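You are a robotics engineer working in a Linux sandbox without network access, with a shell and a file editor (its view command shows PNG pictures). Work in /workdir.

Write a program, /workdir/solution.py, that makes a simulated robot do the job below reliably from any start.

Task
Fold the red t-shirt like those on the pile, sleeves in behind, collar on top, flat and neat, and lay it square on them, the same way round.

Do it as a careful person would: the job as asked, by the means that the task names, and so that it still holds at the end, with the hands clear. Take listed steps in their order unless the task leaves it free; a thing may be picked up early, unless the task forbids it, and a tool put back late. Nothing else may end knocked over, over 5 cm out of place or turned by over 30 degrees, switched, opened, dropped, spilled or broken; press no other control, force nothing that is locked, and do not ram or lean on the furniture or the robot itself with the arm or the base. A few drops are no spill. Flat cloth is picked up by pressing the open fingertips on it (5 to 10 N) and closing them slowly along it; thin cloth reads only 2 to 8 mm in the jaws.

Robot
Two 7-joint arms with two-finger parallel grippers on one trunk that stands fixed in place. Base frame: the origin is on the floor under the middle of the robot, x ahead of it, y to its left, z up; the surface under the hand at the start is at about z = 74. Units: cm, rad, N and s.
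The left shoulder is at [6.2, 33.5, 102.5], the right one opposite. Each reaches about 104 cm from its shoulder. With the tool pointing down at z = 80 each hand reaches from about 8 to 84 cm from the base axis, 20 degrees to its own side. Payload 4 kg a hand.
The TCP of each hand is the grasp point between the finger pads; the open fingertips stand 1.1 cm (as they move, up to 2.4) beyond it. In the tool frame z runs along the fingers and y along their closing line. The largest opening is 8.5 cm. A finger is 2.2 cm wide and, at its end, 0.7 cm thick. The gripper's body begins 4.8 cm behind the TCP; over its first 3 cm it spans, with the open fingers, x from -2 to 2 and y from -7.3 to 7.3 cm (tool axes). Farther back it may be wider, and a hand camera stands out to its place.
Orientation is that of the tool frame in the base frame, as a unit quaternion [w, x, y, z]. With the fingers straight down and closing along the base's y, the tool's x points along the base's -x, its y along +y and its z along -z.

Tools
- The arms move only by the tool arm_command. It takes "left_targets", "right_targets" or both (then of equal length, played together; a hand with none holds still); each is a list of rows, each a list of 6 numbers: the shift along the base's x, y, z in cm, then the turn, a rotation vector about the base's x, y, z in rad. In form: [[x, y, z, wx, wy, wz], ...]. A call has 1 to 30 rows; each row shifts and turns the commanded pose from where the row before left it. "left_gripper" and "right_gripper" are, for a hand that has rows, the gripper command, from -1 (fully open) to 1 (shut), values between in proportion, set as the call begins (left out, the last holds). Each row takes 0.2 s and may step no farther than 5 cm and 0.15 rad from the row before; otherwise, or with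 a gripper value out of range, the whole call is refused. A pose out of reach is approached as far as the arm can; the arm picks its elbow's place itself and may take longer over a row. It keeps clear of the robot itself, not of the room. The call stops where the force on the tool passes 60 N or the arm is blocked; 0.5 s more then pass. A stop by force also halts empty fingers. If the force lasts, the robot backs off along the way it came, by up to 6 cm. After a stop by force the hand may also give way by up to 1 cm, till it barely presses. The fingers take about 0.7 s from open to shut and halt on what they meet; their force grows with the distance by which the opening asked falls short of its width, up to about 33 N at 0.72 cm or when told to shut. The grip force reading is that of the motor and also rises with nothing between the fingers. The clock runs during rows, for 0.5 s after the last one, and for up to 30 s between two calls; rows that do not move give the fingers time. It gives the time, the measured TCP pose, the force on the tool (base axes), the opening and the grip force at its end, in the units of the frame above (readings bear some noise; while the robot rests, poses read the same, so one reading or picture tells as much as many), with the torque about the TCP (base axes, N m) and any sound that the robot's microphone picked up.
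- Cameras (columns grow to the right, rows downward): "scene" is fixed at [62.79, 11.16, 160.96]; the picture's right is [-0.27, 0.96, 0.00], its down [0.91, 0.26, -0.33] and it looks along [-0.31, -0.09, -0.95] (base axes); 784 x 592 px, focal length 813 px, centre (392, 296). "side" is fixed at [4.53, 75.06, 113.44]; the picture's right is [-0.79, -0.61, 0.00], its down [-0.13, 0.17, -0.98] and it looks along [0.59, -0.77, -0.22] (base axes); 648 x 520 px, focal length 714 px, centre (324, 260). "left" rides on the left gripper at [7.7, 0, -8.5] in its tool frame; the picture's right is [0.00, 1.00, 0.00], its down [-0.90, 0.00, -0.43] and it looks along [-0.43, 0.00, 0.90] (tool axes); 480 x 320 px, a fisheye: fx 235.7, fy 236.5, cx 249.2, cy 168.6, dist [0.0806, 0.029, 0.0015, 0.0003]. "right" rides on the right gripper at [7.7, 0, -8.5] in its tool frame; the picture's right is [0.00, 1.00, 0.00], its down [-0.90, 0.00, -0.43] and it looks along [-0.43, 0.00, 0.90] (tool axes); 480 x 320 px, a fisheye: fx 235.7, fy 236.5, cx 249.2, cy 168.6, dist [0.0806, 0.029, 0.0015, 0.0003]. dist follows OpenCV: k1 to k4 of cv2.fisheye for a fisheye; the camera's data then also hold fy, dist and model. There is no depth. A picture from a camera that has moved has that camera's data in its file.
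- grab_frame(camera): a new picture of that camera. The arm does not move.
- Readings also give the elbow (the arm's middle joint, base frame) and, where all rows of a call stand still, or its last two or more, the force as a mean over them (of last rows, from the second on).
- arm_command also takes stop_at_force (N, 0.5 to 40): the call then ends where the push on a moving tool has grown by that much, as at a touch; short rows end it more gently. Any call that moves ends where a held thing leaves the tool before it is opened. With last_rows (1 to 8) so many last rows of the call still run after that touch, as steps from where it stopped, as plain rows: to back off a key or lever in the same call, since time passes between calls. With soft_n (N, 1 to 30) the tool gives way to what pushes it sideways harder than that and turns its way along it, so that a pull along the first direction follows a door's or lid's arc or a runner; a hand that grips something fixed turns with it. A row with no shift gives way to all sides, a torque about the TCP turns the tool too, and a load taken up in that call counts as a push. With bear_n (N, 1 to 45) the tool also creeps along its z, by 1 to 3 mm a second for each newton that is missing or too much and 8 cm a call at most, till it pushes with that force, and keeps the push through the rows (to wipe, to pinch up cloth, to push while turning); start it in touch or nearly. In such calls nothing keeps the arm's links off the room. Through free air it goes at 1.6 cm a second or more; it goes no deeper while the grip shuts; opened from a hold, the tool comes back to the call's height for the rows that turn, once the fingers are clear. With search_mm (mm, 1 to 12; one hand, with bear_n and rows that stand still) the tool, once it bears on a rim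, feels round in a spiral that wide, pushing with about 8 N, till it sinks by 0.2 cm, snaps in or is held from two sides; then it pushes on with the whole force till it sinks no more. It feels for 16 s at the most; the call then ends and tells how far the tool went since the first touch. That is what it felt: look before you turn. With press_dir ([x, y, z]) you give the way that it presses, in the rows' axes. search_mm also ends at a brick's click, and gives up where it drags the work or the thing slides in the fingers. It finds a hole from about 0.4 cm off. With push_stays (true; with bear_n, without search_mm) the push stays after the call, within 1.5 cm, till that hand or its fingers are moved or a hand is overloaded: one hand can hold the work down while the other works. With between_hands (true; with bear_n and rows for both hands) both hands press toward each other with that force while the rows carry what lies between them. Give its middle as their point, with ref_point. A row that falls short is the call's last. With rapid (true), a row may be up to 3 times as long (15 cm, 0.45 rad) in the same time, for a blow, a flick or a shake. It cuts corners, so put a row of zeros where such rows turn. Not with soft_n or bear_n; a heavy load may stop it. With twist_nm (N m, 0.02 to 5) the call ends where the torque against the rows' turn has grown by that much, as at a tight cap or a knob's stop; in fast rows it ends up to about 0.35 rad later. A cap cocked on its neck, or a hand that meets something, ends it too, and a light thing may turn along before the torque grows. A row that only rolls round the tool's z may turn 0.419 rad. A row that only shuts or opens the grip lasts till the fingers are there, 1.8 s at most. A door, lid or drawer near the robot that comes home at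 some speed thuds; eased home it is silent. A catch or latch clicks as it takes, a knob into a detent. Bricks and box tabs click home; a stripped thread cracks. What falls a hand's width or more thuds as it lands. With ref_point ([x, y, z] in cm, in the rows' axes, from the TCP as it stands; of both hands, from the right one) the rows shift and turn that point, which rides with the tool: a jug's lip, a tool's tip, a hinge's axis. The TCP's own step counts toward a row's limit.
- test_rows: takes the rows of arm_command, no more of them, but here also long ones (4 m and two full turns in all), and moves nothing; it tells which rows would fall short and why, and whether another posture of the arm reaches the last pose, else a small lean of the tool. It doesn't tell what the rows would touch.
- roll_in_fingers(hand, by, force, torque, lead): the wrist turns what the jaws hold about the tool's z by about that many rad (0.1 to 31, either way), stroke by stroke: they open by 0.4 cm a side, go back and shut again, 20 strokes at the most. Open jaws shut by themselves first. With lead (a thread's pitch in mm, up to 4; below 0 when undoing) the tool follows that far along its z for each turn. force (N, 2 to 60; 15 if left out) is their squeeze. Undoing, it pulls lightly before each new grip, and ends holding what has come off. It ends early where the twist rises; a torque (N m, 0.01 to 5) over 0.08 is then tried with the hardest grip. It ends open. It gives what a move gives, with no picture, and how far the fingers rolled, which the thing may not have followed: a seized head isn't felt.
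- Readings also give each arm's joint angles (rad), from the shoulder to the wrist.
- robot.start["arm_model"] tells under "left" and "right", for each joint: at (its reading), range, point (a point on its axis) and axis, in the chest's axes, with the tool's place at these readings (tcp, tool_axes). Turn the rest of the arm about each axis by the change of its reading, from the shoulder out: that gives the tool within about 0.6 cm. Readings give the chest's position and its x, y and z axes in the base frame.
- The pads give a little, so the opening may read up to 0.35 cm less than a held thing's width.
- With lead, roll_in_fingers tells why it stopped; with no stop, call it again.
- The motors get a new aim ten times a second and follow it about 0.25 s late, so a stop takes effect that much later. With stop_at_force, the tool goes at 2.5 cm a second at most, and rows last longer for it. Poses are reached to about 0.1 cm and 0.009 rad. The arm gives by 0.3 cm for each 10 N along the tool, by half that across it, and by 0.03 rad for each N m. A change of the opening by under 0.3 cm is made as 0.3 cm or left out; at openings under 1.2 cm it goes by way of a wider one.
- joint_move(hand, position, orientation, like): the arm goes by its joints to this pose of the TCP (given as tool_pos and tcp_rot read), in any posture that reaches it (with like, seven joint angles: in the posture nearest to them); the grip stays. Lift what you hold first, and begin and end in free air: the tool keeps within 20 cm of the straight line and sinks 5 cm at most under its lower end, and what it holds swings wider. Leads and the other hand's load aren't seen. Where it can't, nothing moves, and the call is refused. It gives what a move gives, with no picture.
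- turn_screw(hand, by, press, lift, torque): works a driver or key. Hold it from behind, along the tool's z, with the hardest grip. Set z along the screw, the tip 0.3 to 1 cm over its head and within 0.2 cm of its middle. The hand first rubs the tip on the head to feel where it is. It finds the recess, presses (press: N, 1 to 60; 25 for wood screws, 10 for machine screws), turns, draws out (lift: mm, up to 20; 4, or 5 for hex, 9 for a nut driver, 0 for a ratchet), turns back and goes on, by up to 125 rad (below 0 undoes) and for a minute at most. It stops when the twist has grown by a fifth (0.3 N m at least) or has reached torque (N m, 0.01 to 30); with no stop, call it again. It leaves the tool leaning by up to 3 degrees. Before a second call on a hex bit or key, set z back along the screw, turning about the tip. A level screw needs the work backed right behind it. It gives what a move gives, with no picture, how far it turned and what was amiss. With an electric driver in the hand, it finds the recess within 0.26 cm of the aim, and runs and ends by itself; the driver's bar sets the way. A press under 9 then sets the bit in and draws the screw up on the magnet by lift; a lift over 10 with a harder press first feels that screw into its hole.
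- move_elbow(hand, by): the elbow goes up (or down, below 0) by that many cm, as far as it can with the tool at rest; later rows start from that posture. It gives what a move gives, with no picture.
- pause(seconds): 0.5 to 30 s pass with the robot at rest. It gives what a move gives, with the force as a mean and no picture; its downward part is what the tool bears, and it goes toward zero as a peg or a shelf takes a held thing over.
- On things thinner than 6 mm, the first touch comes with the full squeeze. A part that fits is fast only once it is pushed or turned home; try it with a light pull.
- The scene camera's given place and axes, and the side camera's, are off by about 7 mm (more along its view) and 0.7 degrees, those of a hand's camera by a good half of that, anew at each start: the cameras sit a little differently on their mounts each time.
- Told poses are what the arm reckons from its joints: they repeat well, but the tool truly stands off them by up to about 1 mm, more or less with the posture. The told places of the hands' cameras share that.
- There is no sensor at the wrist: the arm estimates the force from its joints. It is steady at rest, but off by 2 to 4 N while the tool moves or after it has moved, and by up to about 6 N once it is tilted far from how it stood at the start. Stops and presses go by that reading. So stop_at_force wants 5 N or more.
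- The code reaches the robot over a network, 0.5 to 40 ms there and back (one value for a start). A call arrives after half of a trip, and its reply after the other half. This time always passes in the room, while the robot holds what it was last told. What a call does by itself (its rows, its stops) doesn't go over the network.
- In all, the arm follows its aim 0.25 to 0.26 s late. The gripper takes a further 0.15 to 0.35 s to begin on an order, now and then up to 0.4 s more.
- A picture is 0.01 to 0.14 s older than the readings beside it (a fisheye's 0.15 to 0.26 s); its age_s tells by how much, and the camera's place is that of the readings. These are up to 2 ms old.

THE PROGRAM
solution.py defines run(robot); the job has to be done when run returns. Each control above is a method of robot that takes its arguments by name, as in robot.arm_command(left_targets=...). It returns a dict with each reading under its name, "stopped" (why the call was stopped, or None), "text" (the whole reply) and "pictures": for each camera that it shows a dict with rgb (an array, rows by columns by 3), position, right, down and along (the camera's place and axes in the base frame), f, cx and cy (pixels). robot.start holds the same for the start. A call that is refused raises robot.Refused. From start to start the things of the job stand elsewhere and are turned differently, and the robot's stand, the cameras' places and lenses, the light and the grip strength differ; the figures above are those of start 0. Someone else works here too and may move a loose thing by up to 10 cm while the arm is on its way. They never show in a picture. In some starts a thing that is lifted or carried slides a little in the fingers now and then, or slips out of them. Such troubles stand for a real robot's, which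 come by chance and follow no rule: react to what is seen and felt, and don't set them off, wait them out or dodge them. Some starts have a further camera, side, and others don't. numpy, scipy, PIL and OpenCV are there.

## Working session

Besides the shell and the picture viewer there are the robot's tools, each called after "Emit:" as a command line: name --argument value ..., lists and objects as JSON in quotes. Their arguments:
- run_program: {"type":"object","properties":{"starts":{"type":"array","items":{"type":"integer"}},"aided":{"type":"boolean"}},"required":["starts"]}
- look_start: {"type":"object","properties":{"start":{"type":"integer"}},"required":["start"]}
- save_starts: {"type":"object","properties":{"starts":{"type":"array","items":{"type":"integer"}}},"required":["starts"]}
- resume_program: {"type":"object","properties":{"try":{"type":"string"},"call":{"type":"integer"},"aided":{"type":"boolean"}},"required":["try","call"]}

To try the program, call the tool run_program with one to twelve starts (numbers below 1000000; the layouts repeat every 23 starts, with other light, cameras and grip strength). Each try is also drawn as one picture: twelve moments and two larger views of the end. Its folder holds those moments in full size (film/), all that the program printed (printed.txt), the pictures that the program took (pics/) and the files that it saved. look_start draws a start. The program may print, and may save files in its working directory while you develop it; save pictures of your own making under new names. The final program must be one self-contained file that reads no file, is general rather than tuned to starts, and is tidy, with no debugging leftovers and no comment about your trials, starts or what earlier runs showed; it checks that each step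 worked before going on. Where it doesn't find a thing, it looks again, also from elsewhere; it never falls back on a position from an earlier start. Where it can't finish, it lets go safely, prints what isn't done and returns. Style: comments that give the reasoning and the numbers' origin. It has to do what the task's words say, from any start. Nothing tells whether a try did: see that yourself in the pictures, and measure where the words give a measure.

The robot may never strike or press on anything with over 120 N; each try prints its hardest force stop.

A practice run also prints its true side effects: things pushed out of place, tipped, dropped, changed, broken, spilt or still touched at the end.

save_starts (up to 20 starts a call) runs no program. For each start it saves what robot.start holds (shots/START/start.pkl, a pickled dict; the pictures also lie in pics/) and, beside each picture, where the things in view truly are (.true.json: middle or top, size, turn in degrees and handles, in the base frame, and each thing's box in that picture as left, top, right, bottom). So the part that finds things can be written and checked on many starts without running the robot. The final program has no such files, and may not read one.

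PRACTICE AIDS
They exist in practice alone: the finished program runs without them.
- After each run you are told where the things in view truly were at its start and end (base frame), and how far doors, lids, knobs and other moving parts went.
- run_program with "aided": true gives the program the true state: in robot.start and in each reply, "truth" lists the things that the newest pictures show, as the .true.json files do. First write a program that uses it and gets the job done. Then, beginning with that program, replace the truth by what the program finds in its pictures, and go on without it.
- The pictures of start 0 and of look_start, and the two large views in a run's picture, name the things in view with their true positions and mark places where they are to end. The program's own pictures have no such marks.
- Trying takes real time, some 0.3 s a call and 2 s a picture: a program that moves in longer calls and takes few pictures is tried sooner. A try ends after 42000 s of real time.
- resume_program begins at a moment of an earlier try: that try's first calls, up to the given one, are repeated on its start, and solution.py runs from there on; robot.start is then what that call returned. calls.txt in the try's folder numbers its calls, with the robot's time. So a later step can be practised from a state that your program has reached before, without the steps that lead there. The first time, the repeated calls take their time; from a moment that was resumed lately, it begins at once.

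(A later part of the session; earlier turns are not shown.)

```bash
cd /workdir; for k in 3 6 7 8 9 10 15 16 17 18 20 21; do echo "=== $k"; grep -E "^##|MISHAP|LATE|   got|^hem|   =" runs/012_start$k/log.txt | cut -c1-260; done | head -330
```

```text
=== 3
## survey t 7.2 real 19
hem None doubt 1.7
## draw_out t 61.1 real 245
   got (0.44, 32.8)
   got (0.36, 11.1)
## lay_by_corners t 85.8 real 1196
hem None doubt 1.7
   got (0.68, 10.1) (0.32, 32.9)
## lay_by_corners t 106.7 real 1819
hem [[47.76, 23.04], [43.55, -6.41]] doubt 0.39
## lay_by_hem t 120.0 real 2610
   got (0.44, 11.0) (0.44, 6.3)
   = place [56.93, 8.74, -0.75] misfit 0.81 widths [31.7, 32.0, 32.2, 32.1] ends [-19.49, 21.56] sleeves [19.99, -25.27] front 3.3 TRUTH c[[80.8, 7.2, 75.3], [60.1, -15.9, 74.9], [33.5, -3.5, 74.3], [63.7, 26.1, 74.1]] n[42.3, 20.6, 74.2] open 0.89 top 77.0
## lay_by_hem t 147.1 real 3565
   got (0.56, 6.7) (0.36, 33.0)
   = place [58.41, 5.26, -0.69] misfit 0.39 widths [32.1, 31.8, 32.2, 32.6] ends [-21.06, 21.35] sleeves [18.72, -19.38] front 2.52 TRUTH c[[83.5, 3.4, 75.1], [65.3, -19.6, 75.1], [41.3, -3.1, 74.1], [62.0, 20.1, 74.1]] n[42.8, 18.3, 74.3] open 0.9 top 77.5
## fold_side t 176.5 real 4292
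   got (0.36, 32.7) (0.32, 32.6)
   = place [58.56, 5.3, -0.69] misfit 0.24 edges [[8.6, 14.9], [8.7, 15.3], [9.1, 15.3], [11.3, 19.1], [8.9, 13.8]] TRUTH c[[79.1, -1.8, 75.9], [66.2, -19.3, 75.2], [41.1, -3.1, 74.1], [57.7, 18.0, 74.7]] n[43.4, 19.4, 74.2] open 0.71 top 77.8
## fold_side t 193.2 real 4648
   got (0.2, 33.0) (0.36, 4.5)
LATE
=== 6
## survey t 0.0 real 0
hem None doubt 1.7
## draw_out t 54.8 real 219
   got (0.44, 29.7)
   got (0.48, 4.8)
## lay_by_corners t 80.9 real 1208
hem None doubt 1.7
   got (0.64, 11.1) (0.36, 10.5)
## lay_by_corners t 103.1 real 1881
hem [[50.22, 24.18], [45.68, -3.8]] doubt 0.61
## lay_by_hem t 115.9 real 2753
   got (0.44, 6.5) (0.48, 5.8)
   = place [57.41, 7.93, -0.71] misfit 0.81 widths [31.1, 31.5, 31.3, 38.8] ends [-16.95, 21.52] sleeves [21.45, -22.46] front 3.45 TRUTH c[[79.0, 7.5, 74.6], [60.2, -13.6, 75.3], [38.2, -4.1, 74.1], [66.8, 26.5, 74.1]] n[45.5, 19.0, 74.3] open 0.83 top 77.0
## lay_by_hem t 141.5 real 3606
   got (0.44, 30.3) (0.64, 8.6)
   = place [56.37, 6.96, -0.71] misfit 0.79 widths [30.7, 30.9, 31.2, 37.9] ends [-16.55, 21.7] sleeves [19.59, -23.48] front 2.78 TRUTH c[[78.6, 7.6, 75.3], [59.7, -14.4, 76.0], [38.3, -7.8, 74.1], [63.2, 24.3, 74.1]] n[44.3, 16.6, 74.2] open 0.82 top 77.6
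## fold_side t 169.4 real 4329
   got (0.48, 29.9) (0.44, 3.9)
   = place [55.81, 6.67, -0.65] misfit 0.82 edges [[11.5, 15.6], [9.2, 15.3], [9.4, 18.7], [9.5, 16.9], [0.0, 0.0]] TRUTH c[[72.7, 2.2, 76.8], [59.8, -14.2, 75.8], [38.3, -7.6, 74.2], [54.0, 12.8, 74.9]] n[44.7, 17.0, 74.2] open 0.65 top 78.0
## fold_side t 191.2 real 4838
   got (0.28, 7.0) (0.68, 10.3)
LATE
=== 7
## survey t 0.0 real 0
hem None doubt 1.7
## draw_out t 54.5 real 234
   got (0.53, 7.3)
   got (0.31, 4.2)
## lay_by_corners t 83.5 real 1352
hem None doubt 1.7
   got (0.43, 40.2) (0.43, 4.4)
## lay_by_corners t 107.3 real 2125
hem [[71.72, -10.21], [65.61, 19.72]] doubt 0.88
## lay_by_hem t 119.7 real 3104
   got (0.43, 7.3) (0.31, 40.4)
   = place [61.07, 5.93, -0.74] misfit 0.36 widths [30.4, 31.6, 32.1, 32.0] ends [-21.44, 22.0] sleeves [19.32, -19.86] front 2.31 TRUTH c[[86.4, 3.5, 74.8], [67.2, -19.4, 74.2], [41.9, -1.0, 74.1], [67.3, 24.9, 74.1]] n[45.9, 19.9, 74.2] open 0.92 top 77.9
## fold_side t 149.0 real 3888
   got (0.55, 6.8) (0.31, 16.1)
   = place [60.89, 5.56, -0.71] misfit 0.23 edges [[10.9, 15.3], [9.3, 15.4], [8.0, 15.3], [7.4, 19.0], [7.2, 13.9]] TRUTH c[[80.7, -0.6, 75.0], [67.2, -19.5, 74.2], [42.0, -1.0, 74.1], [57.4, 16.5, 75.2]] n[46.3, 19.9, 74.2] open 0.69 top 77.6
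## fold_side t 169.7 real 4410
   got (0.31, 40.5) (0.36, 40.9)
   = place [60.74, 4.78, -0.6] misfit 0.88 edges [[9.5, 8.3], [8.6, 8.3], [8.4, 6.2], [8.8, 6.2], [9.4, 4.0]] TRUTH c[[80.8, -0.7, 74.9], [69.6, -14.7, 74.2], [47.5, 8.5, 75.3], [57.5, 15.9, 75.2]] n[46.4, 19.0, 74.2] open 0.46 top 77.8
## fold_in_half t 188.0 real 4680
   got (0.41, 41.1) (0.43, 41.4)
LATE
=== 8
## survey t 0.0 real 0
hem None doubt 1.7
## draw_out t 56.6 real 251
   got (0.65, 14.4)
   got (0.41, 5.6)
## lay_by_corners t 81.4 real 1305
hem None doubt 1.7
   got (0.72, 10.6) (0.48, 3.5)
## lay_by_corners t 105.3 real 2174
hem [[77.68, -0.9], [73.21, 29.4]] doubt 0.53
## lay_by_hem t 118.6 real 2930
   got (0.41, 3.7) (0.41, 7.9)
   = place [55.74, 7.59, -0.7] misfit 0.5 widths [32.1, 32.5, 32.4, 32.8] ends [-20.99, 21.95] sleeves [22.62, -20.08] front 3.13 TRUTH c[[82.6, 5.9, 74.3], [63.1, -18.4, 74.2], [37.5, 1.8, 74.1], [62.0, 29.2, 74.1]] n[40.5, 20.7, 74.2] open 0.94 top 76.9
## fold_side t 148.2 real 3877
   got (0.53, 3.4) (0.43, 3.4)
   = place [56.15, 7.19, -0.7] misfit 0.3 edges [[6.9, 14.8], [7.3, 15.3], [8.3, 15.5], [8.1, 19.7], [7.9, 14.2]] TRUTH c[[76.1, -0.4, 75.6], [64.1, -17.8, 74.2], [37.8, 1.7, 74.1], [47.3, 10.0, 75.2]] n[41.4, 20.9, 74.2] open 0.68 top 77.6
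## fold_side t 168.6 real 4479
   got (0.24, 21.1) (0.43, 6.6)
   = place [55.44, 6.07, -0.64] misfit 0.76 edges [[6.2, 9.4], [7.5, 8.9], [8.8, 8.1], [8.9, 6.7], [8.9, 5.9]] TRUTH c[[75.6, -1.1, 75.6], [66.6, -13.5, 75.2], [42.1, 9.1, 75.5], [46.8, 9.4, 75.2]] n[40.4, 19.8, 74.2] open 0.47 top 77.8
## fold_in_half t 188.5 real 4938
   got (0.41, 20.6) (0.41, 20.8)
LATE
=== 9
## survey t 0.0 real 0
hem None doubt 1.7
## draw_out t 54.9 real 252
   got (0.44, 43.5)
   got (0.53, 8.1)
## lay_by_corners t 79.0 real 1361
hem None doubt 1.7
   got (0.65, 14.7) (0.41, 4.5)
## lay_by_corners t 100.0 real 2281
hem [[50.23, 20.24], [44.08, -9.26]] doubt 0.69
## lay_by_hem t 112.6 real 2961
   got (0.44, 9.5) (0.59, 9.6)
   = place [65.0, 2.48, -0.82] misfit 0.77 widths [31.3, 31.2, 31.8, 31.9] ends [-18.9, 21.63] sleeves [21.51, -23.84] front 4.41 TRUTH c[[88.9, -0.5, 76.4], [68.0, -22.1, 76.1], [41.0, -6.3, 74.4], [74.9, 19.8, 74.1]] n[52.8, 16.2, 74.5] open 0.88 top 77.3
## fold_side t 141.0 real 3818
   got (0.48, 8.0) (0.48, 11.7)
   = place [65.15, 1.96, -0.81] misfit 0.81 edges [[8.2, 15.2], [7.4, 15.3], [8.8, 15.5], [9.9, 23.4], [7.4, 7.4]] TRUTH c[[79.6, -7.1, 79.0], [68.4, -22.1, 76.0], [41.1, -6.5, 74.4], [61.4, 6.7, 76.6]] n[54.0, 16.1, 74.2] open 0.68 top 79.5
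## fold_side t 161.7 real 4524
   got (0.2, 43.8) (0.41, 44.1)
   = place [64.59, 1.41, -0.85] misfit 0.61 edges [[8.5, 8.9], [8.2, 8.5], [8.9, 8.8], [9.4, 9.0], [7.1, 6.9]] TRUTH c[[79.1, -7.2, 78.9], [71.7, -17.7, 76.3], [59.5, 10.3, 76.9], [61.0, 5.5, 76.3]] n[53.2, 15.1, 74.2] open 0.47 top 79.5
## fold_in_half t 178.0 real 4884
   got (0.56, 43.8) (0.32, 43.9)
LATE
=== 10
## survey t 0.0 real 0
hem None doubt 1.7
## draw_out t 57.3 real 249
   got (0.75, 8.8)
   got (0.27, 9.7)
## lay_by_corners t 84.6 real 1373
hem None doubt 1.7
   got (0.72, 14.6) (0.45, 3.7)
## lay_by_corners t 106.6 real 2286
hem [[71.86, -18.6], [66.33, 11.98]] doubt 0.77
## lay_by_hem t 118.8 real 2942
   got (0.39, 7.6) (0.39, 4.0)
   = place [50.74, 0.15, -0.82] misfit 0.43 widths [30.7, 31.7, 31.9, 32.3] ends [-21.88, 22.15] sleeves [20.31, -24.63] front 3.38 TRUTH c[[75.9, -5.6, 74.3], [54.9, -26.5, 74.2], [25.0, -8.1, 74.7], [55.9, 17.6, 74.1]] n[36.5, 15.1, 74.2] open 0.96 top 76.6
## fold_side t 147.0 real 3794
   got (0.51, 4.8) (0.45, 7.1)
   = place [50.89, 0.11, -0.78] misfit 0.21 edges [[7.5, 15.2], [8.6, 15.3], [8.5, 15.3], [8.7, 23.2], [9.1, 15.1]] TRUTH c[[69.4, -10.0, 75.4], [55.9, -25.9, 74.2], [25.7, -8.2, 74.8], [46.2, 8.0, 75.4]] n[37.3, 15.3, 74.2] open 0.73 top 77.4
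## fold_side t 166.0 real 4408
   got (0.21, 29.6) (0.33, 29.6)
   = place [50.44, -0.96, -0.8] misfit 0.51 edges [[7.7, 8.1], [8.7, 8.0], [8.7, 8.2], [8.4, 8.3], [8.5, 8.1]] TRUTH c[[68.4, -11.7, 75.9], [62.4, -19.3, 76.4], [41.6, 8.5, 76.5], [46.7, 7.7, 76.0]] n[36.4, 14.2, 74.2] open 0.5 top 79.3
## fold_in_half t 184.0 real 4778
   got (0.21, 29.6) (0.21, 30.0)
LATE
=== 15
## survey t 7.2 real 23
hem None doubt 1.7
## draw_out t 62.5 real 262
   got (0.43, 40.5)
   got (0.32, 39.9)
## lay_by_corners t 86.8 real 1081
hem None doubt 1.7
   got (0.36, 39.8) (0.29, 39.7)
## lay_by_corners t 105.7 real 1597
hem [[50.3, 27.0], [45.35, -3.21]] doubt 1.05
## lay_by_hem t 119.6 real 2319
   got (0.4, 14.0) (0.49, 5.4)
   = place [54.11, 10.0, -0.57] misfit 0.74 widths [31.3, 31.5, 31.5, 30.8] ends [-19.49, 21.62] sleeves [19.56, -21.09] front 3.01 TRUTH c[[77.9, 12.6, 76.7], [62.9, -14.0, 76.5], [36.3, -2.8, 74.1], [60.4, 26.1, 74.1]] n[39.8, 21.9, 74.2] open 0.83 top 77.3
## fold_side t 148.2 real 3398
   got (0.59, 9.0) (0.52, 10.3)
   = place [54.74, 9.7, -0.61] misfit 0.73 edges [[8.3, 15.3], [6.6, 15.5], [5.9, 15.2], [4.7, 19.4], [3.5, 9.5]] TRUTH c[[74.5, 6.6, 78.4], [63.4, -14.0, 76.5], [36.3, -2.8, 74.1], [51.4, 12.4, 75.0]] n[40.2, 22.0, 74.2] open 0.59 top 78.5
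## fold_side t 168.7 real 4027
   got (0.49, 4.1) (0.36, 13.8)
   = place [52.85, 7.11, -0.47] misfit 1.03 edges [[8.4, 8.1], [8.6, 6.5], [8.9, 4.2], [9.2, 1.6], [0.0, 0.0]] TRUTH c[[75.1, 7.0, 77.8], [67.1, -8.2, 76.1], [47.0, 13.4, 78.4], [52.0, 11.9, 74.9]] n[40.8, 21.5, 74.2] open 0.37 top 79.9
## fold_in_half t 191.7 real 4662
   got (0.43, 39.8) (0.4, 39.8)
LATE
=== 16
## survey t 0.0 real 0
hem None doubt 1.7
## draw_out t 54.9 real 231
   got (0.57, 8.7)
   got (0.27, 8.3)
## lay_by_corners t 82.9 real 1239
hem None doubt 1.7
   got (0.51, 41.7) (0.45, 5.0)
## lay_by_corners t 103.7 real 1906
hem [[72.8, -27.8], [65.54, 2.29]] doubt 0.99
## lay_by_hem t 116.5 real 2688
   got (0.39, 12.6) (0.36, 13.7)
   = place [51.33, 0.33, -0.83] misfit 0.27 widths [29.9, 31.0, 31.3, 31.7] ends [-21.72, 21.85] sleeves [22.08, -20.6] front 3.5 TRUTH c[[77.5, -5.3, 74.5], [53.9, -25.8, 75.1], [33.5, -2.7, 74.1], [59.2, 21.5, 75.4]] n[37.2, 15.3, 74.2] open 0.95 top 76.9
## fold_side t 144.1 real 3629
   got (0.27, 41.6) (0.33, 41.3)
   = place [51.52, 0.41, -0.79] misfit 0.22 edges [[8.0, 15.0], [8.8, 15.2], [9.2, 15.6], [9.0, 19.2], [9.3, 14.9]] TRUTH c[[71.4, -9.2, 75.5], [55.2, -25.5, 75.1], [33.9, -2.9, 74.1], [41.8, 5.8, 76.3]] n[37.7, 15.4, 74.2] open 0.72 top 77.7
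## fold_side t 159.7 real 4004
   got (0.21, 41.9) (0.33, 41.7)
   = place [51.19, -0.37, -0.81] misfit 0.39 edges [[7.4, 8.4], [8.5, 8.3], [8.9, 8.6], [8.5, 8.7], [8.5, 8.4]] TRUTH c[[69.1, -12.2, 76.1], [59.0, -20.6, 75.4], [40.3, 4.4, 75.3], [41.8, 4.5, 74.8]] n[36.9, 14.3, 74.2] open 0.5 top 77.6
## fold_in_half t 174.0 real 4308
   got (0.39, 42.5) (0.36, 42.3)
   = place [62.04, -10.6, -0.79] misfit 0.27 size [18.44, 17.77] edges [[8.3, 8.1], [8.8, 8.7], [8.9, 8.9]] TRUTH c[[66.9, -13.3, 75.2], [62.0, -17.8, 75.1], [63.6, -18.6, 76.0], [65.5, -16.8, 76.7]] n[61.3, -10.8, 77.1] open 0.21 top 80.7
## lay_on_pile t 189.3 real 4707
   got (0.51, 41.9) (0.51, 41.7)
MISHAP out of reach
LATE
=== 17
## survey t 0.0 real 0
hem None doubt 1.7
## draw_out t 55.1 real 252
   got (0.53, 8.4)
   got (0.47, 7.5)
## lay_by_corners t 83.4 real 1358
hem None doubt 1.7
   got (0.6, 12.0) (0.45, 5.9)
## lay_by_corners t 106.4 real 2135
hem [[50.36, 30.05], [44.88, 0.4]] doubt 0.5
   got (0.35, 39.8) (0.45, 8.9)
   = place [59.78, 7.56, 3.55] misfit 0.34 front 8.68 TRUTH c[[33.9, 13.0, 74.2], [45.9, -15.0, 74.2], [75.1, -3.0, 74.1], [60.5, 27.5, 74.1]] n[79.2, 15.2, 74.2] open 0.93 top 77.2
   got (0.4, 13.2) (0.2, 39.7)
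   = place [59.96, 8.04, 3.53] misfit 0.25 edges [[14.9, 9.0], [15.4, 9.2], [15.4, 9.4], [19.3, 9.6], [14.6, 10.2]] TRUTH c[[38.8, 3.2, 74.2], [46.0, -14.3, 74.4], [75.2, -2.9, 74.1], [72.3, 9.1, 74.7]] n[78.9, 16.8, 74.2] open 0.74 top 76.6
   got (0.35, 4.5) (0.45, 8.5)
   = place [59.52, 7.74, 3.55] misfit 0.37 edges [[9.0, 9.0], [9.7, 9.2], [9.7, 9.4], [10.1, 9.2], [10.3, 9.4]] TRUTH c[[38.8, 2.4, 74.2], [41.9, -5.0, 74.1], [70.6, 15.9, 74.6], [72.1, 8.8, 74.5]] n[78.9, 16.1, 74.2] open 0.56 top 76.5
   got (0.2, 39.7) (0.2, 39.7)
   = hanging 1 TRUTH c[[38.8, 2.4, 74.2], [41.9, -5.0, 74.1], [70.6, 15.9, 74.6], [72.1, 8.8, 74.5]] n[78.9, 16.1, 74.2] open 0.56 top 76.5
LATE
=== 18
## survey t 0.0 real 0
hem None doubt 1.7
## draw_out t 56.0 real 248
   got (0.53, 6.4)
   got (0.29, 9.1)
## lay_by_corners t 84.6 real 1386
hem None doubt 1.7
   got (0.6, 11.6) (0.41, 4.9)
## lay_by_corners t 108.4 real 2309
hem [[52.74, 20.8], [47.68, -8.0]] doubt 0.43
   got (0.43, 39.3) (0.48, 8.6)
   = place [61.52, 0.19, 3.44] misfit 0.37 front 6.0 TRUTH c[[36.9, 6.7, 74.6], [45.4, -21.3, 74.2], [75.6, -12.0, 74.1], [65.4, 19.1, 74.1]] n[81.1, 6.3, 74.2] open 0.93 top 77.5
   got (0.43, 4.7) (0.48, 6.5)
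   = place [61.19, 0.74, 3.43] misfit 0.19 edges [[15.2, 9.1], [15.3, 9.2], [15.5, 9.0], [19.7, 9.4], [15.3, 9.8]] TRUTH c[[39.4, -2.2, 74.2], [44.8, -20.4, 74.2], [75.5, -12.0, 74.1], [74.1, 0.2, 74.1]] n[80.7, 7.3, 74.2] open 0.73 top 76.4
   got (0.24, 39.2) (0.19, 39.5)
   = place [61.26, 0.26, 3.44] misfit 0.32 edges [[8.9, 9.0], [9.4, 9.1], [9.7, 9.0], [9.8, 9.3], [9.6, 9.1]] TRUTH c[[39.6, -2.5, 74.2], [42.1, -8.6, 74.2], [72.7, 6.8, 74.5], [74.1, 0.0, 74.1]] n[81.0, 6.2, 74.2] open 0.53 top 77.2
   got (0.31, 40.1) (0.19, 37.8)
   = hanging 1 TRUTH c[[39.6, -2.5, 74.2], [42.1, -8.6, 74.2], [72.7, 6.8, 74.5], [74.1, 0.0, 74.1]] n[81.0, 6.2, 74.2] open 0.53 top 77.2
   = down 1 TRUTH c[[64.1, -23.1, 81.6], [71.1, -38.9, 80.2], [72.0, -35.6, 84.0], [67.0, -25.4, 84.3]] n[72.9, -25.3, 82.4] open 0.2 top 102.3
## look_at_result t 198.6 real 5025
LATE
=== 20
## survey t 0.0 real 0
hem None doubt 1.7
## draw_out t 54.0 real 229
   got (0.43, 29.3)
   got (0.4, 29.5)
## lay_by_corners t 76.0 real 1028
hem None doubt 1.7
   got (0.53, 29.3) (0.33, 29.6)
## lay_by_corners t 93.4 real 1507
hem [[49.36, 24.61], [43.28, -5.0]] doubt 0.56
## lay_by_hem t 106.4 real 1870
   got (0.53, 6.8) (0.43, 8.0)
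   = place [67.48, 3.59, -0.73] misfit 0.82 widths [30.3, 31.5, 31.9, 33.6] ends [-18.3, 21.56] sleeves [21.91, -19.75] front 2.79 TRUTH c[[88.7, 2.2, 75.6], [70.5, -19.0, 75.5], [53.8, -6.8, 74.1], [76.1, 21.6, 74.5]] n[54.1, 15.1, 74.3] open 0.84 top 77.2
## lay_by_hem t 133.8 real 3117
   got (0.53, 6.1) (0.43, 7.2)
   = place [66.19, 3.67, -0.68] misfit 0.74 widths [30.4, 30.8, 31.3, 36.6] ends [-18.54, 21.47] sleeves [21.71, -19.04] front 3.72 TRUTH c[[87.5, 3.2, 75.5], [70.3, -18.7, 75.4], [53.6, -5.6, 74.1], [74.4, 22.1, 74.1]] n[52.6, 15.2, 74.5] open 0.85 top 77.4
## fold_side t 162.0 real 3979
   got (0.63, 7.7) (0.53, 5.4)
   = place [66.15, 3.93, -0.65] misfit 0.78 edges [[9.0, 15.0], [8.7, 15.3], [8.4, 15.7], [8.2, 16.8], [6.8, 5.5]] TRUTH c[[82.6, -5.3, 77.4], [71.0, -18.1, 75.5], [53.7, -5.7, 74.1], [63.0, 7.5, 75.7]] n[53.1, 15.5, 74.2] open 0.62 top 79.1
## fold_side t 183.1 real 4598
   got (0.59, 20.8) (0.43, 29.9)
   = place [66.44, 4.59, -0.7] misfit 0.96 edges [[8.8, 8.0], [8.0, 8.6], [7.2, 8.7], [6.1, 9.2], [4.1, 7.5]] TRUTH c[[82.2, -5.7, 77.3], [74.7, -11.5, 77.4], [60.8, 3.9, 74.9], [63.2, 7.6, 75.6]] n[52.2, 14.6, 74.2] open 0.42 top 79.1
## fold_in_half t 199.2 real 4947
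   got (0.49, 29.9) (0.43, 30.3)
LATE
=== 21
## survey t 0.0 real 0
hem None doubt 1.7
## draw_out t 54.8 real 245
   got (0.4, 42.8)
   got (0.48, 9.4)
## lay_by_corners t 79.5 real 1153
hem None doubt 1.7
   got (0.36, 42.6) (0.43, 4.8)
## lay_by_corners t 101.0 real 1765
hem [[69.82, -10.22], [64.67, 18.29]] doubt 0.77
## lay_by_hem t 112.7 real 2450
   got (0.43, 7.9) (0.36, 6.6)
   = place [51.7, 2.96, 0.77] misfit 0.56 widths [31.6, 31.9, 32.3, 32.5] ends [-20.93, 21.9] sleeves [19.01, -24.25] front 4.38 TRUTH c[[55.4, 28.1, 75.0], [78.4, 6.7, 74.7], [60.4, -22.0, 74.9], [36.1, 11.5, 74.1]] n[37.0, -10.3, 74.2] open 0.92 top 77.2
## fold_side t 143.8 real 3531
   got (0.36, 42.6) (0.43, 12.5)
   = place [51.37, 3.52, 0.76] misfit 0.28 edges [[7.9, 15.3], [8.4, 15.3], [8.8, 15.5], [8.9, 23.8], [8.2, 13.5]] TRUTH c[[59.9, 23.4, 76.0], [77.9, 7.8, 74.4], [59.4, -21.6, 74.9], [38.3, 3.7, 75.2]] n[36.0, -9.5, 74.2] open 0.72 top 77.9
## fold_side t 163.0 real 4141
   got (0.43, 10.5) (0.36, 5.4)
   = place [51.96, 3.22, 0.73] misfit 0.59 edges [[6.9, 8.4], [8.1, 8.8], [8.3, 8.6], [8.5, 8.8], [7.0, 8.7]] TRUTH c[[61.3, 22.0, 76.4], [71.8, 13.3, 76.9], [42.1, -4.3, 76.1], [39.5, 2.7, 74.4]] n[37.1, -10.6, 74.2] open 0.48 top 77.9
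## fold_in_half t 183.9 real 4742
   got (0.53, 43.0) (0.53, 42.7)
LATE
```

```bash
cd /workdir; ls runs/012_start16 runs/012_start18 runs/012_start10; cat w/sheet.py
```

```text
runs/012_start10:
calls.txt
d01_survey.png
d02_pile.png
d03_shirt.png
d04_pinch.png
d05_pinch.png
d06_shirt.png
d07_pinch.png
d08_shirt.png
d09_pinch.png
d10_shirt.png
d11_neck.png
d12_pinch.png
d13_shirt.png
d14_place_scene.jpg
d15_place_side.jpg
d16_pinch.png
d17_shirt.png
d18_place_scene.jpg
d19_place_side.jpg
d20_pinch.png
film
film.png
log.txt
pics
printed.txt
solution.py

runs/012_start16:
calls.txt
d01_survey.png
d02_pile.png
d03_shirt.png
d04_pinch.png
d05_pinch.png
d06_shirt.png
d07_pinch.png
d08_shirt.png
d09_pinch.png
d10_shirt.png
d11_neck.png
d12_pinch.png
d13_shirt.png
d14_place_scene.jpg
d15_place_side.jpg
d16_pinch.png
d17_shirt.png
d18_place_scene.jpg
d19_place_side.jpg
d20_pinch.png
d21_shirt.png
d22_place_scene.jpg
d23_place_side.jpg
d24_pile.png
d25_pinch.png
film
film.png
log.txt
pics
printed.txt
solution.py

runs/012_start18:
calls.txt
d01_survey.png
d02_pile.png
d03_shirt.png
d04_pinch.png
d05_pinch.png
d06_shirt.png
d07_pinch.png
d08_shirt.png
d09_pinch.png
d10_shirt.png
d11_neck.png
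d12_pinch.png
d13_shirt.png
d14_place_scene.jpg
d15_place_side.jpg
d16_pinch.png
d17_shirt.png
d18_place_scene.jpg
d19_place_side.jpg
d20_pinch.png
d21_hanging_scene.jpg
d22_hanging_side.jpg
d23_down_scene.jpg
d24_down_side.jpg
film
film.png
log.txt
pics
printed.txt
solution.py
import sys,glob,cv2,numpy as np,os
# sheet.py out cols w h files...
out,cols,w,h=sys.argv[1],int(sys.argv[2]),int(sys.argv[3]),int(sys.argv[4])
ims=[]
for f in sys.argv[5:]:
    im=cv2.imread(f); k=min(w/im.shape[1],h/im.shape[0]); im=cv2.resize(im,None,fx=k,fy=k,interpolation=cv2.INTER_AREA if k<1 else cv2.INTER_CUBIC)
    o=np.zeros((h,w,3),np.uint8); o[:im.shape[0],:im.shape[1]]=im[:h,:w]
    p=f.split('/'); cv2.putText(o,(p[1] if len(p)>2 else '')+' '+p[-1][:-4],(3,14),0,0.45,(0,255,255),1); ims.append(o)
while len(ims)%cols: ims.append(0*ims[0])
cv2.imwrite(out,np.vstack([np.hstack(ims[i:i+cols]) for i in range(0,len(ims),cols)]))
```

View /workdir/runs/012_start18/film.png

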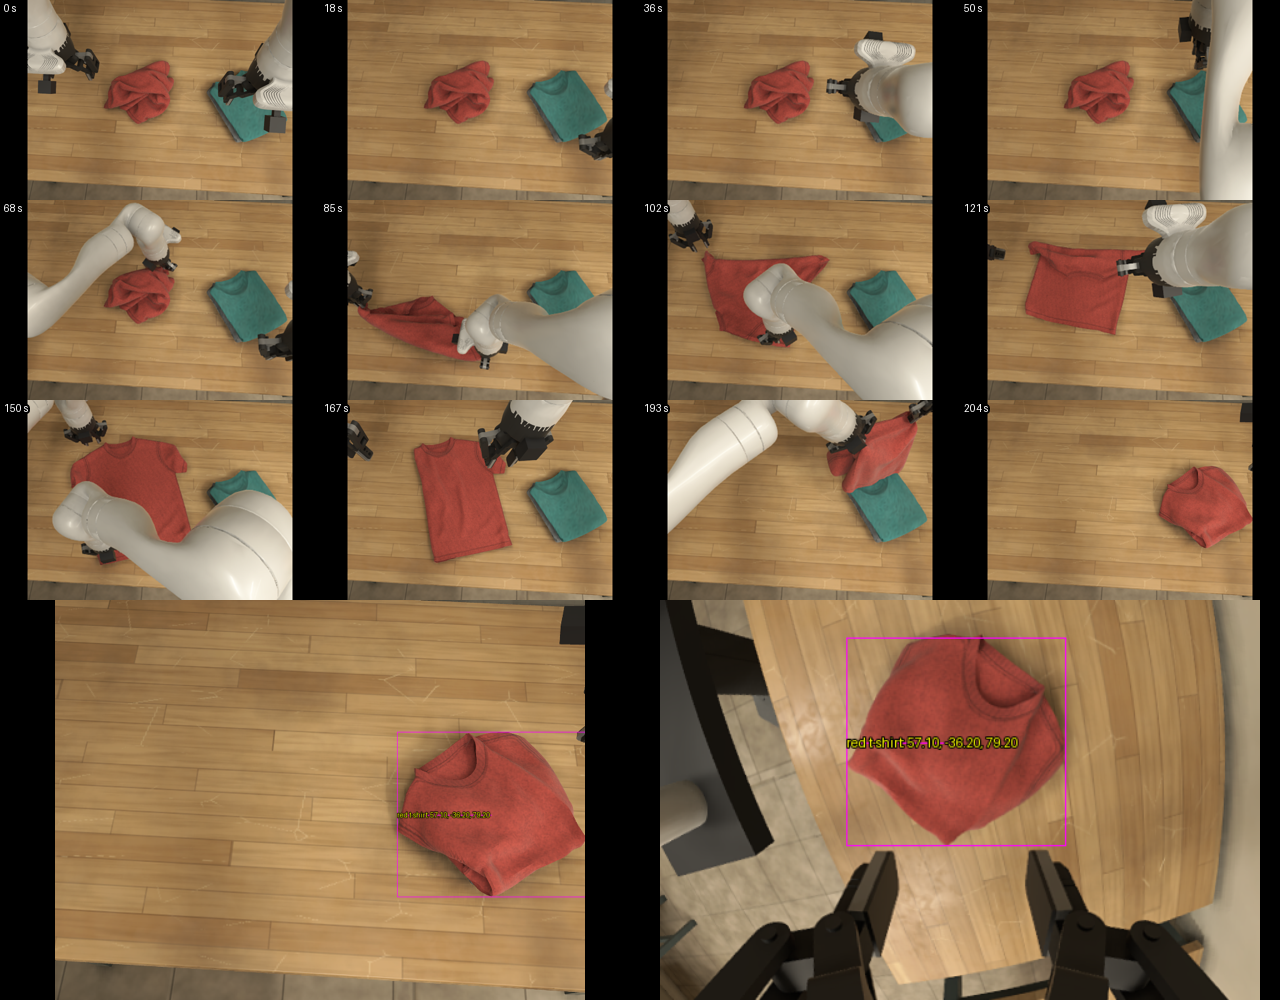

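View /workdir/runs/012_start16/film.png

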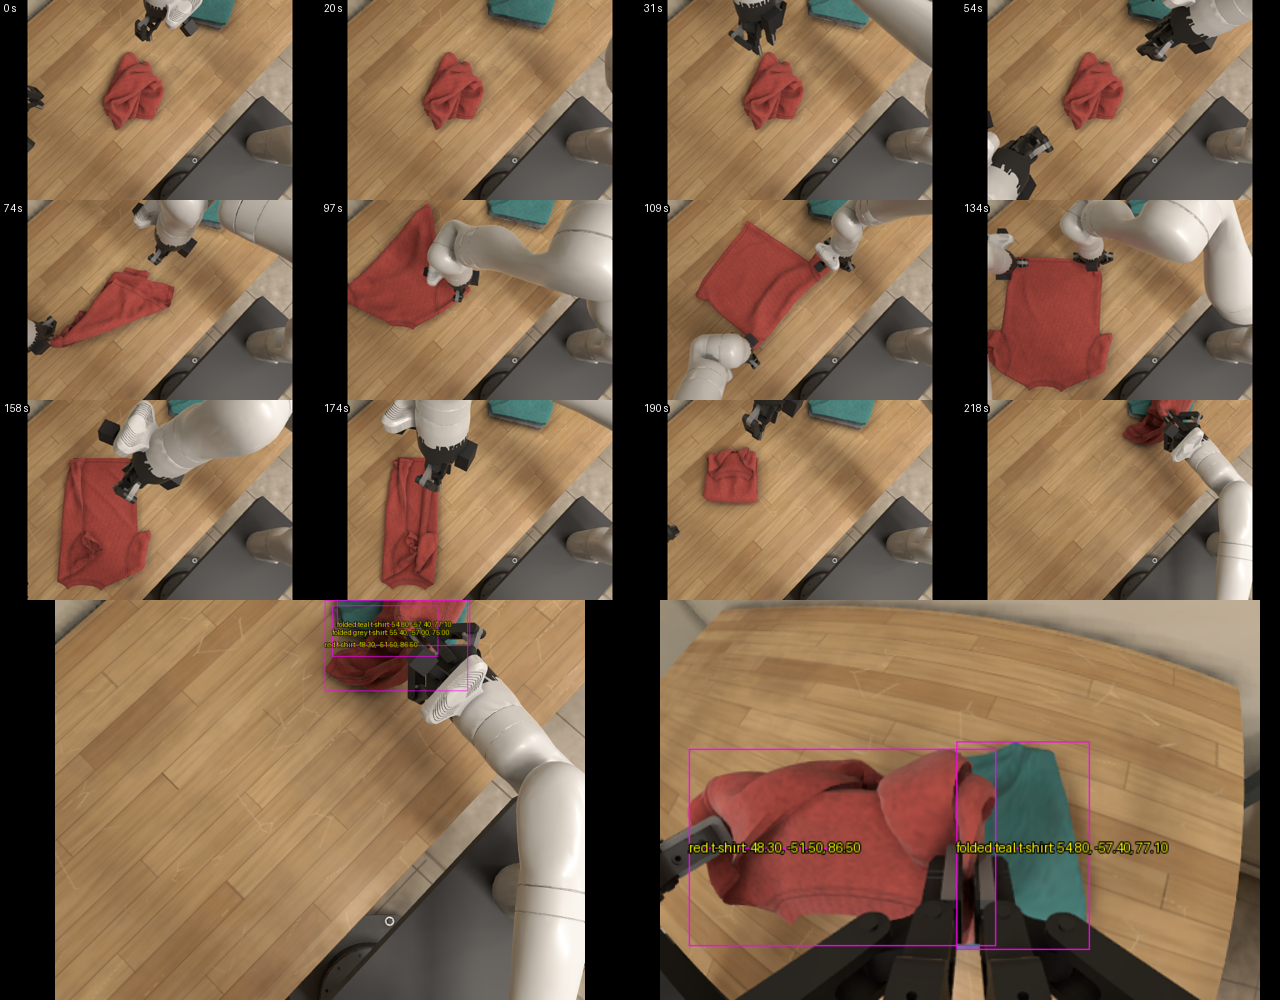

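```bash
cd /workdir; f=""; for k in 3 6 7 8 9 10 15 16 20 21; do f="$f $(ls runs/012_start$k/d*_shirt.png | sed -n 3p)"; done; python3 w/sheet.py w/s.png 5 380 380 $f; f=""; for k in 3 6 7 8 9 10 15 16 20 21; do f="$f $(ls runs/012_start$k/d*_shirt.png | sed -n 4p)"; done; python3 w/sheet.py w/s2.png 5 380 380 $f; python3 -c "
import cv2,numpy as np
cv2.imwrite('w/s.png',np.vstack([cv2.imread('w/s.png'),cv2.imread('w/s2.png')]))"
f=""; for k in 7 8 9 10 15 16 20 21; do f="$f $(ls runs/012_start$k/d*_pinch.png | tail -1)"; done; python3 w/sheet.py w/s2.png 4 470 470 $f
```

```text
(no output)
```

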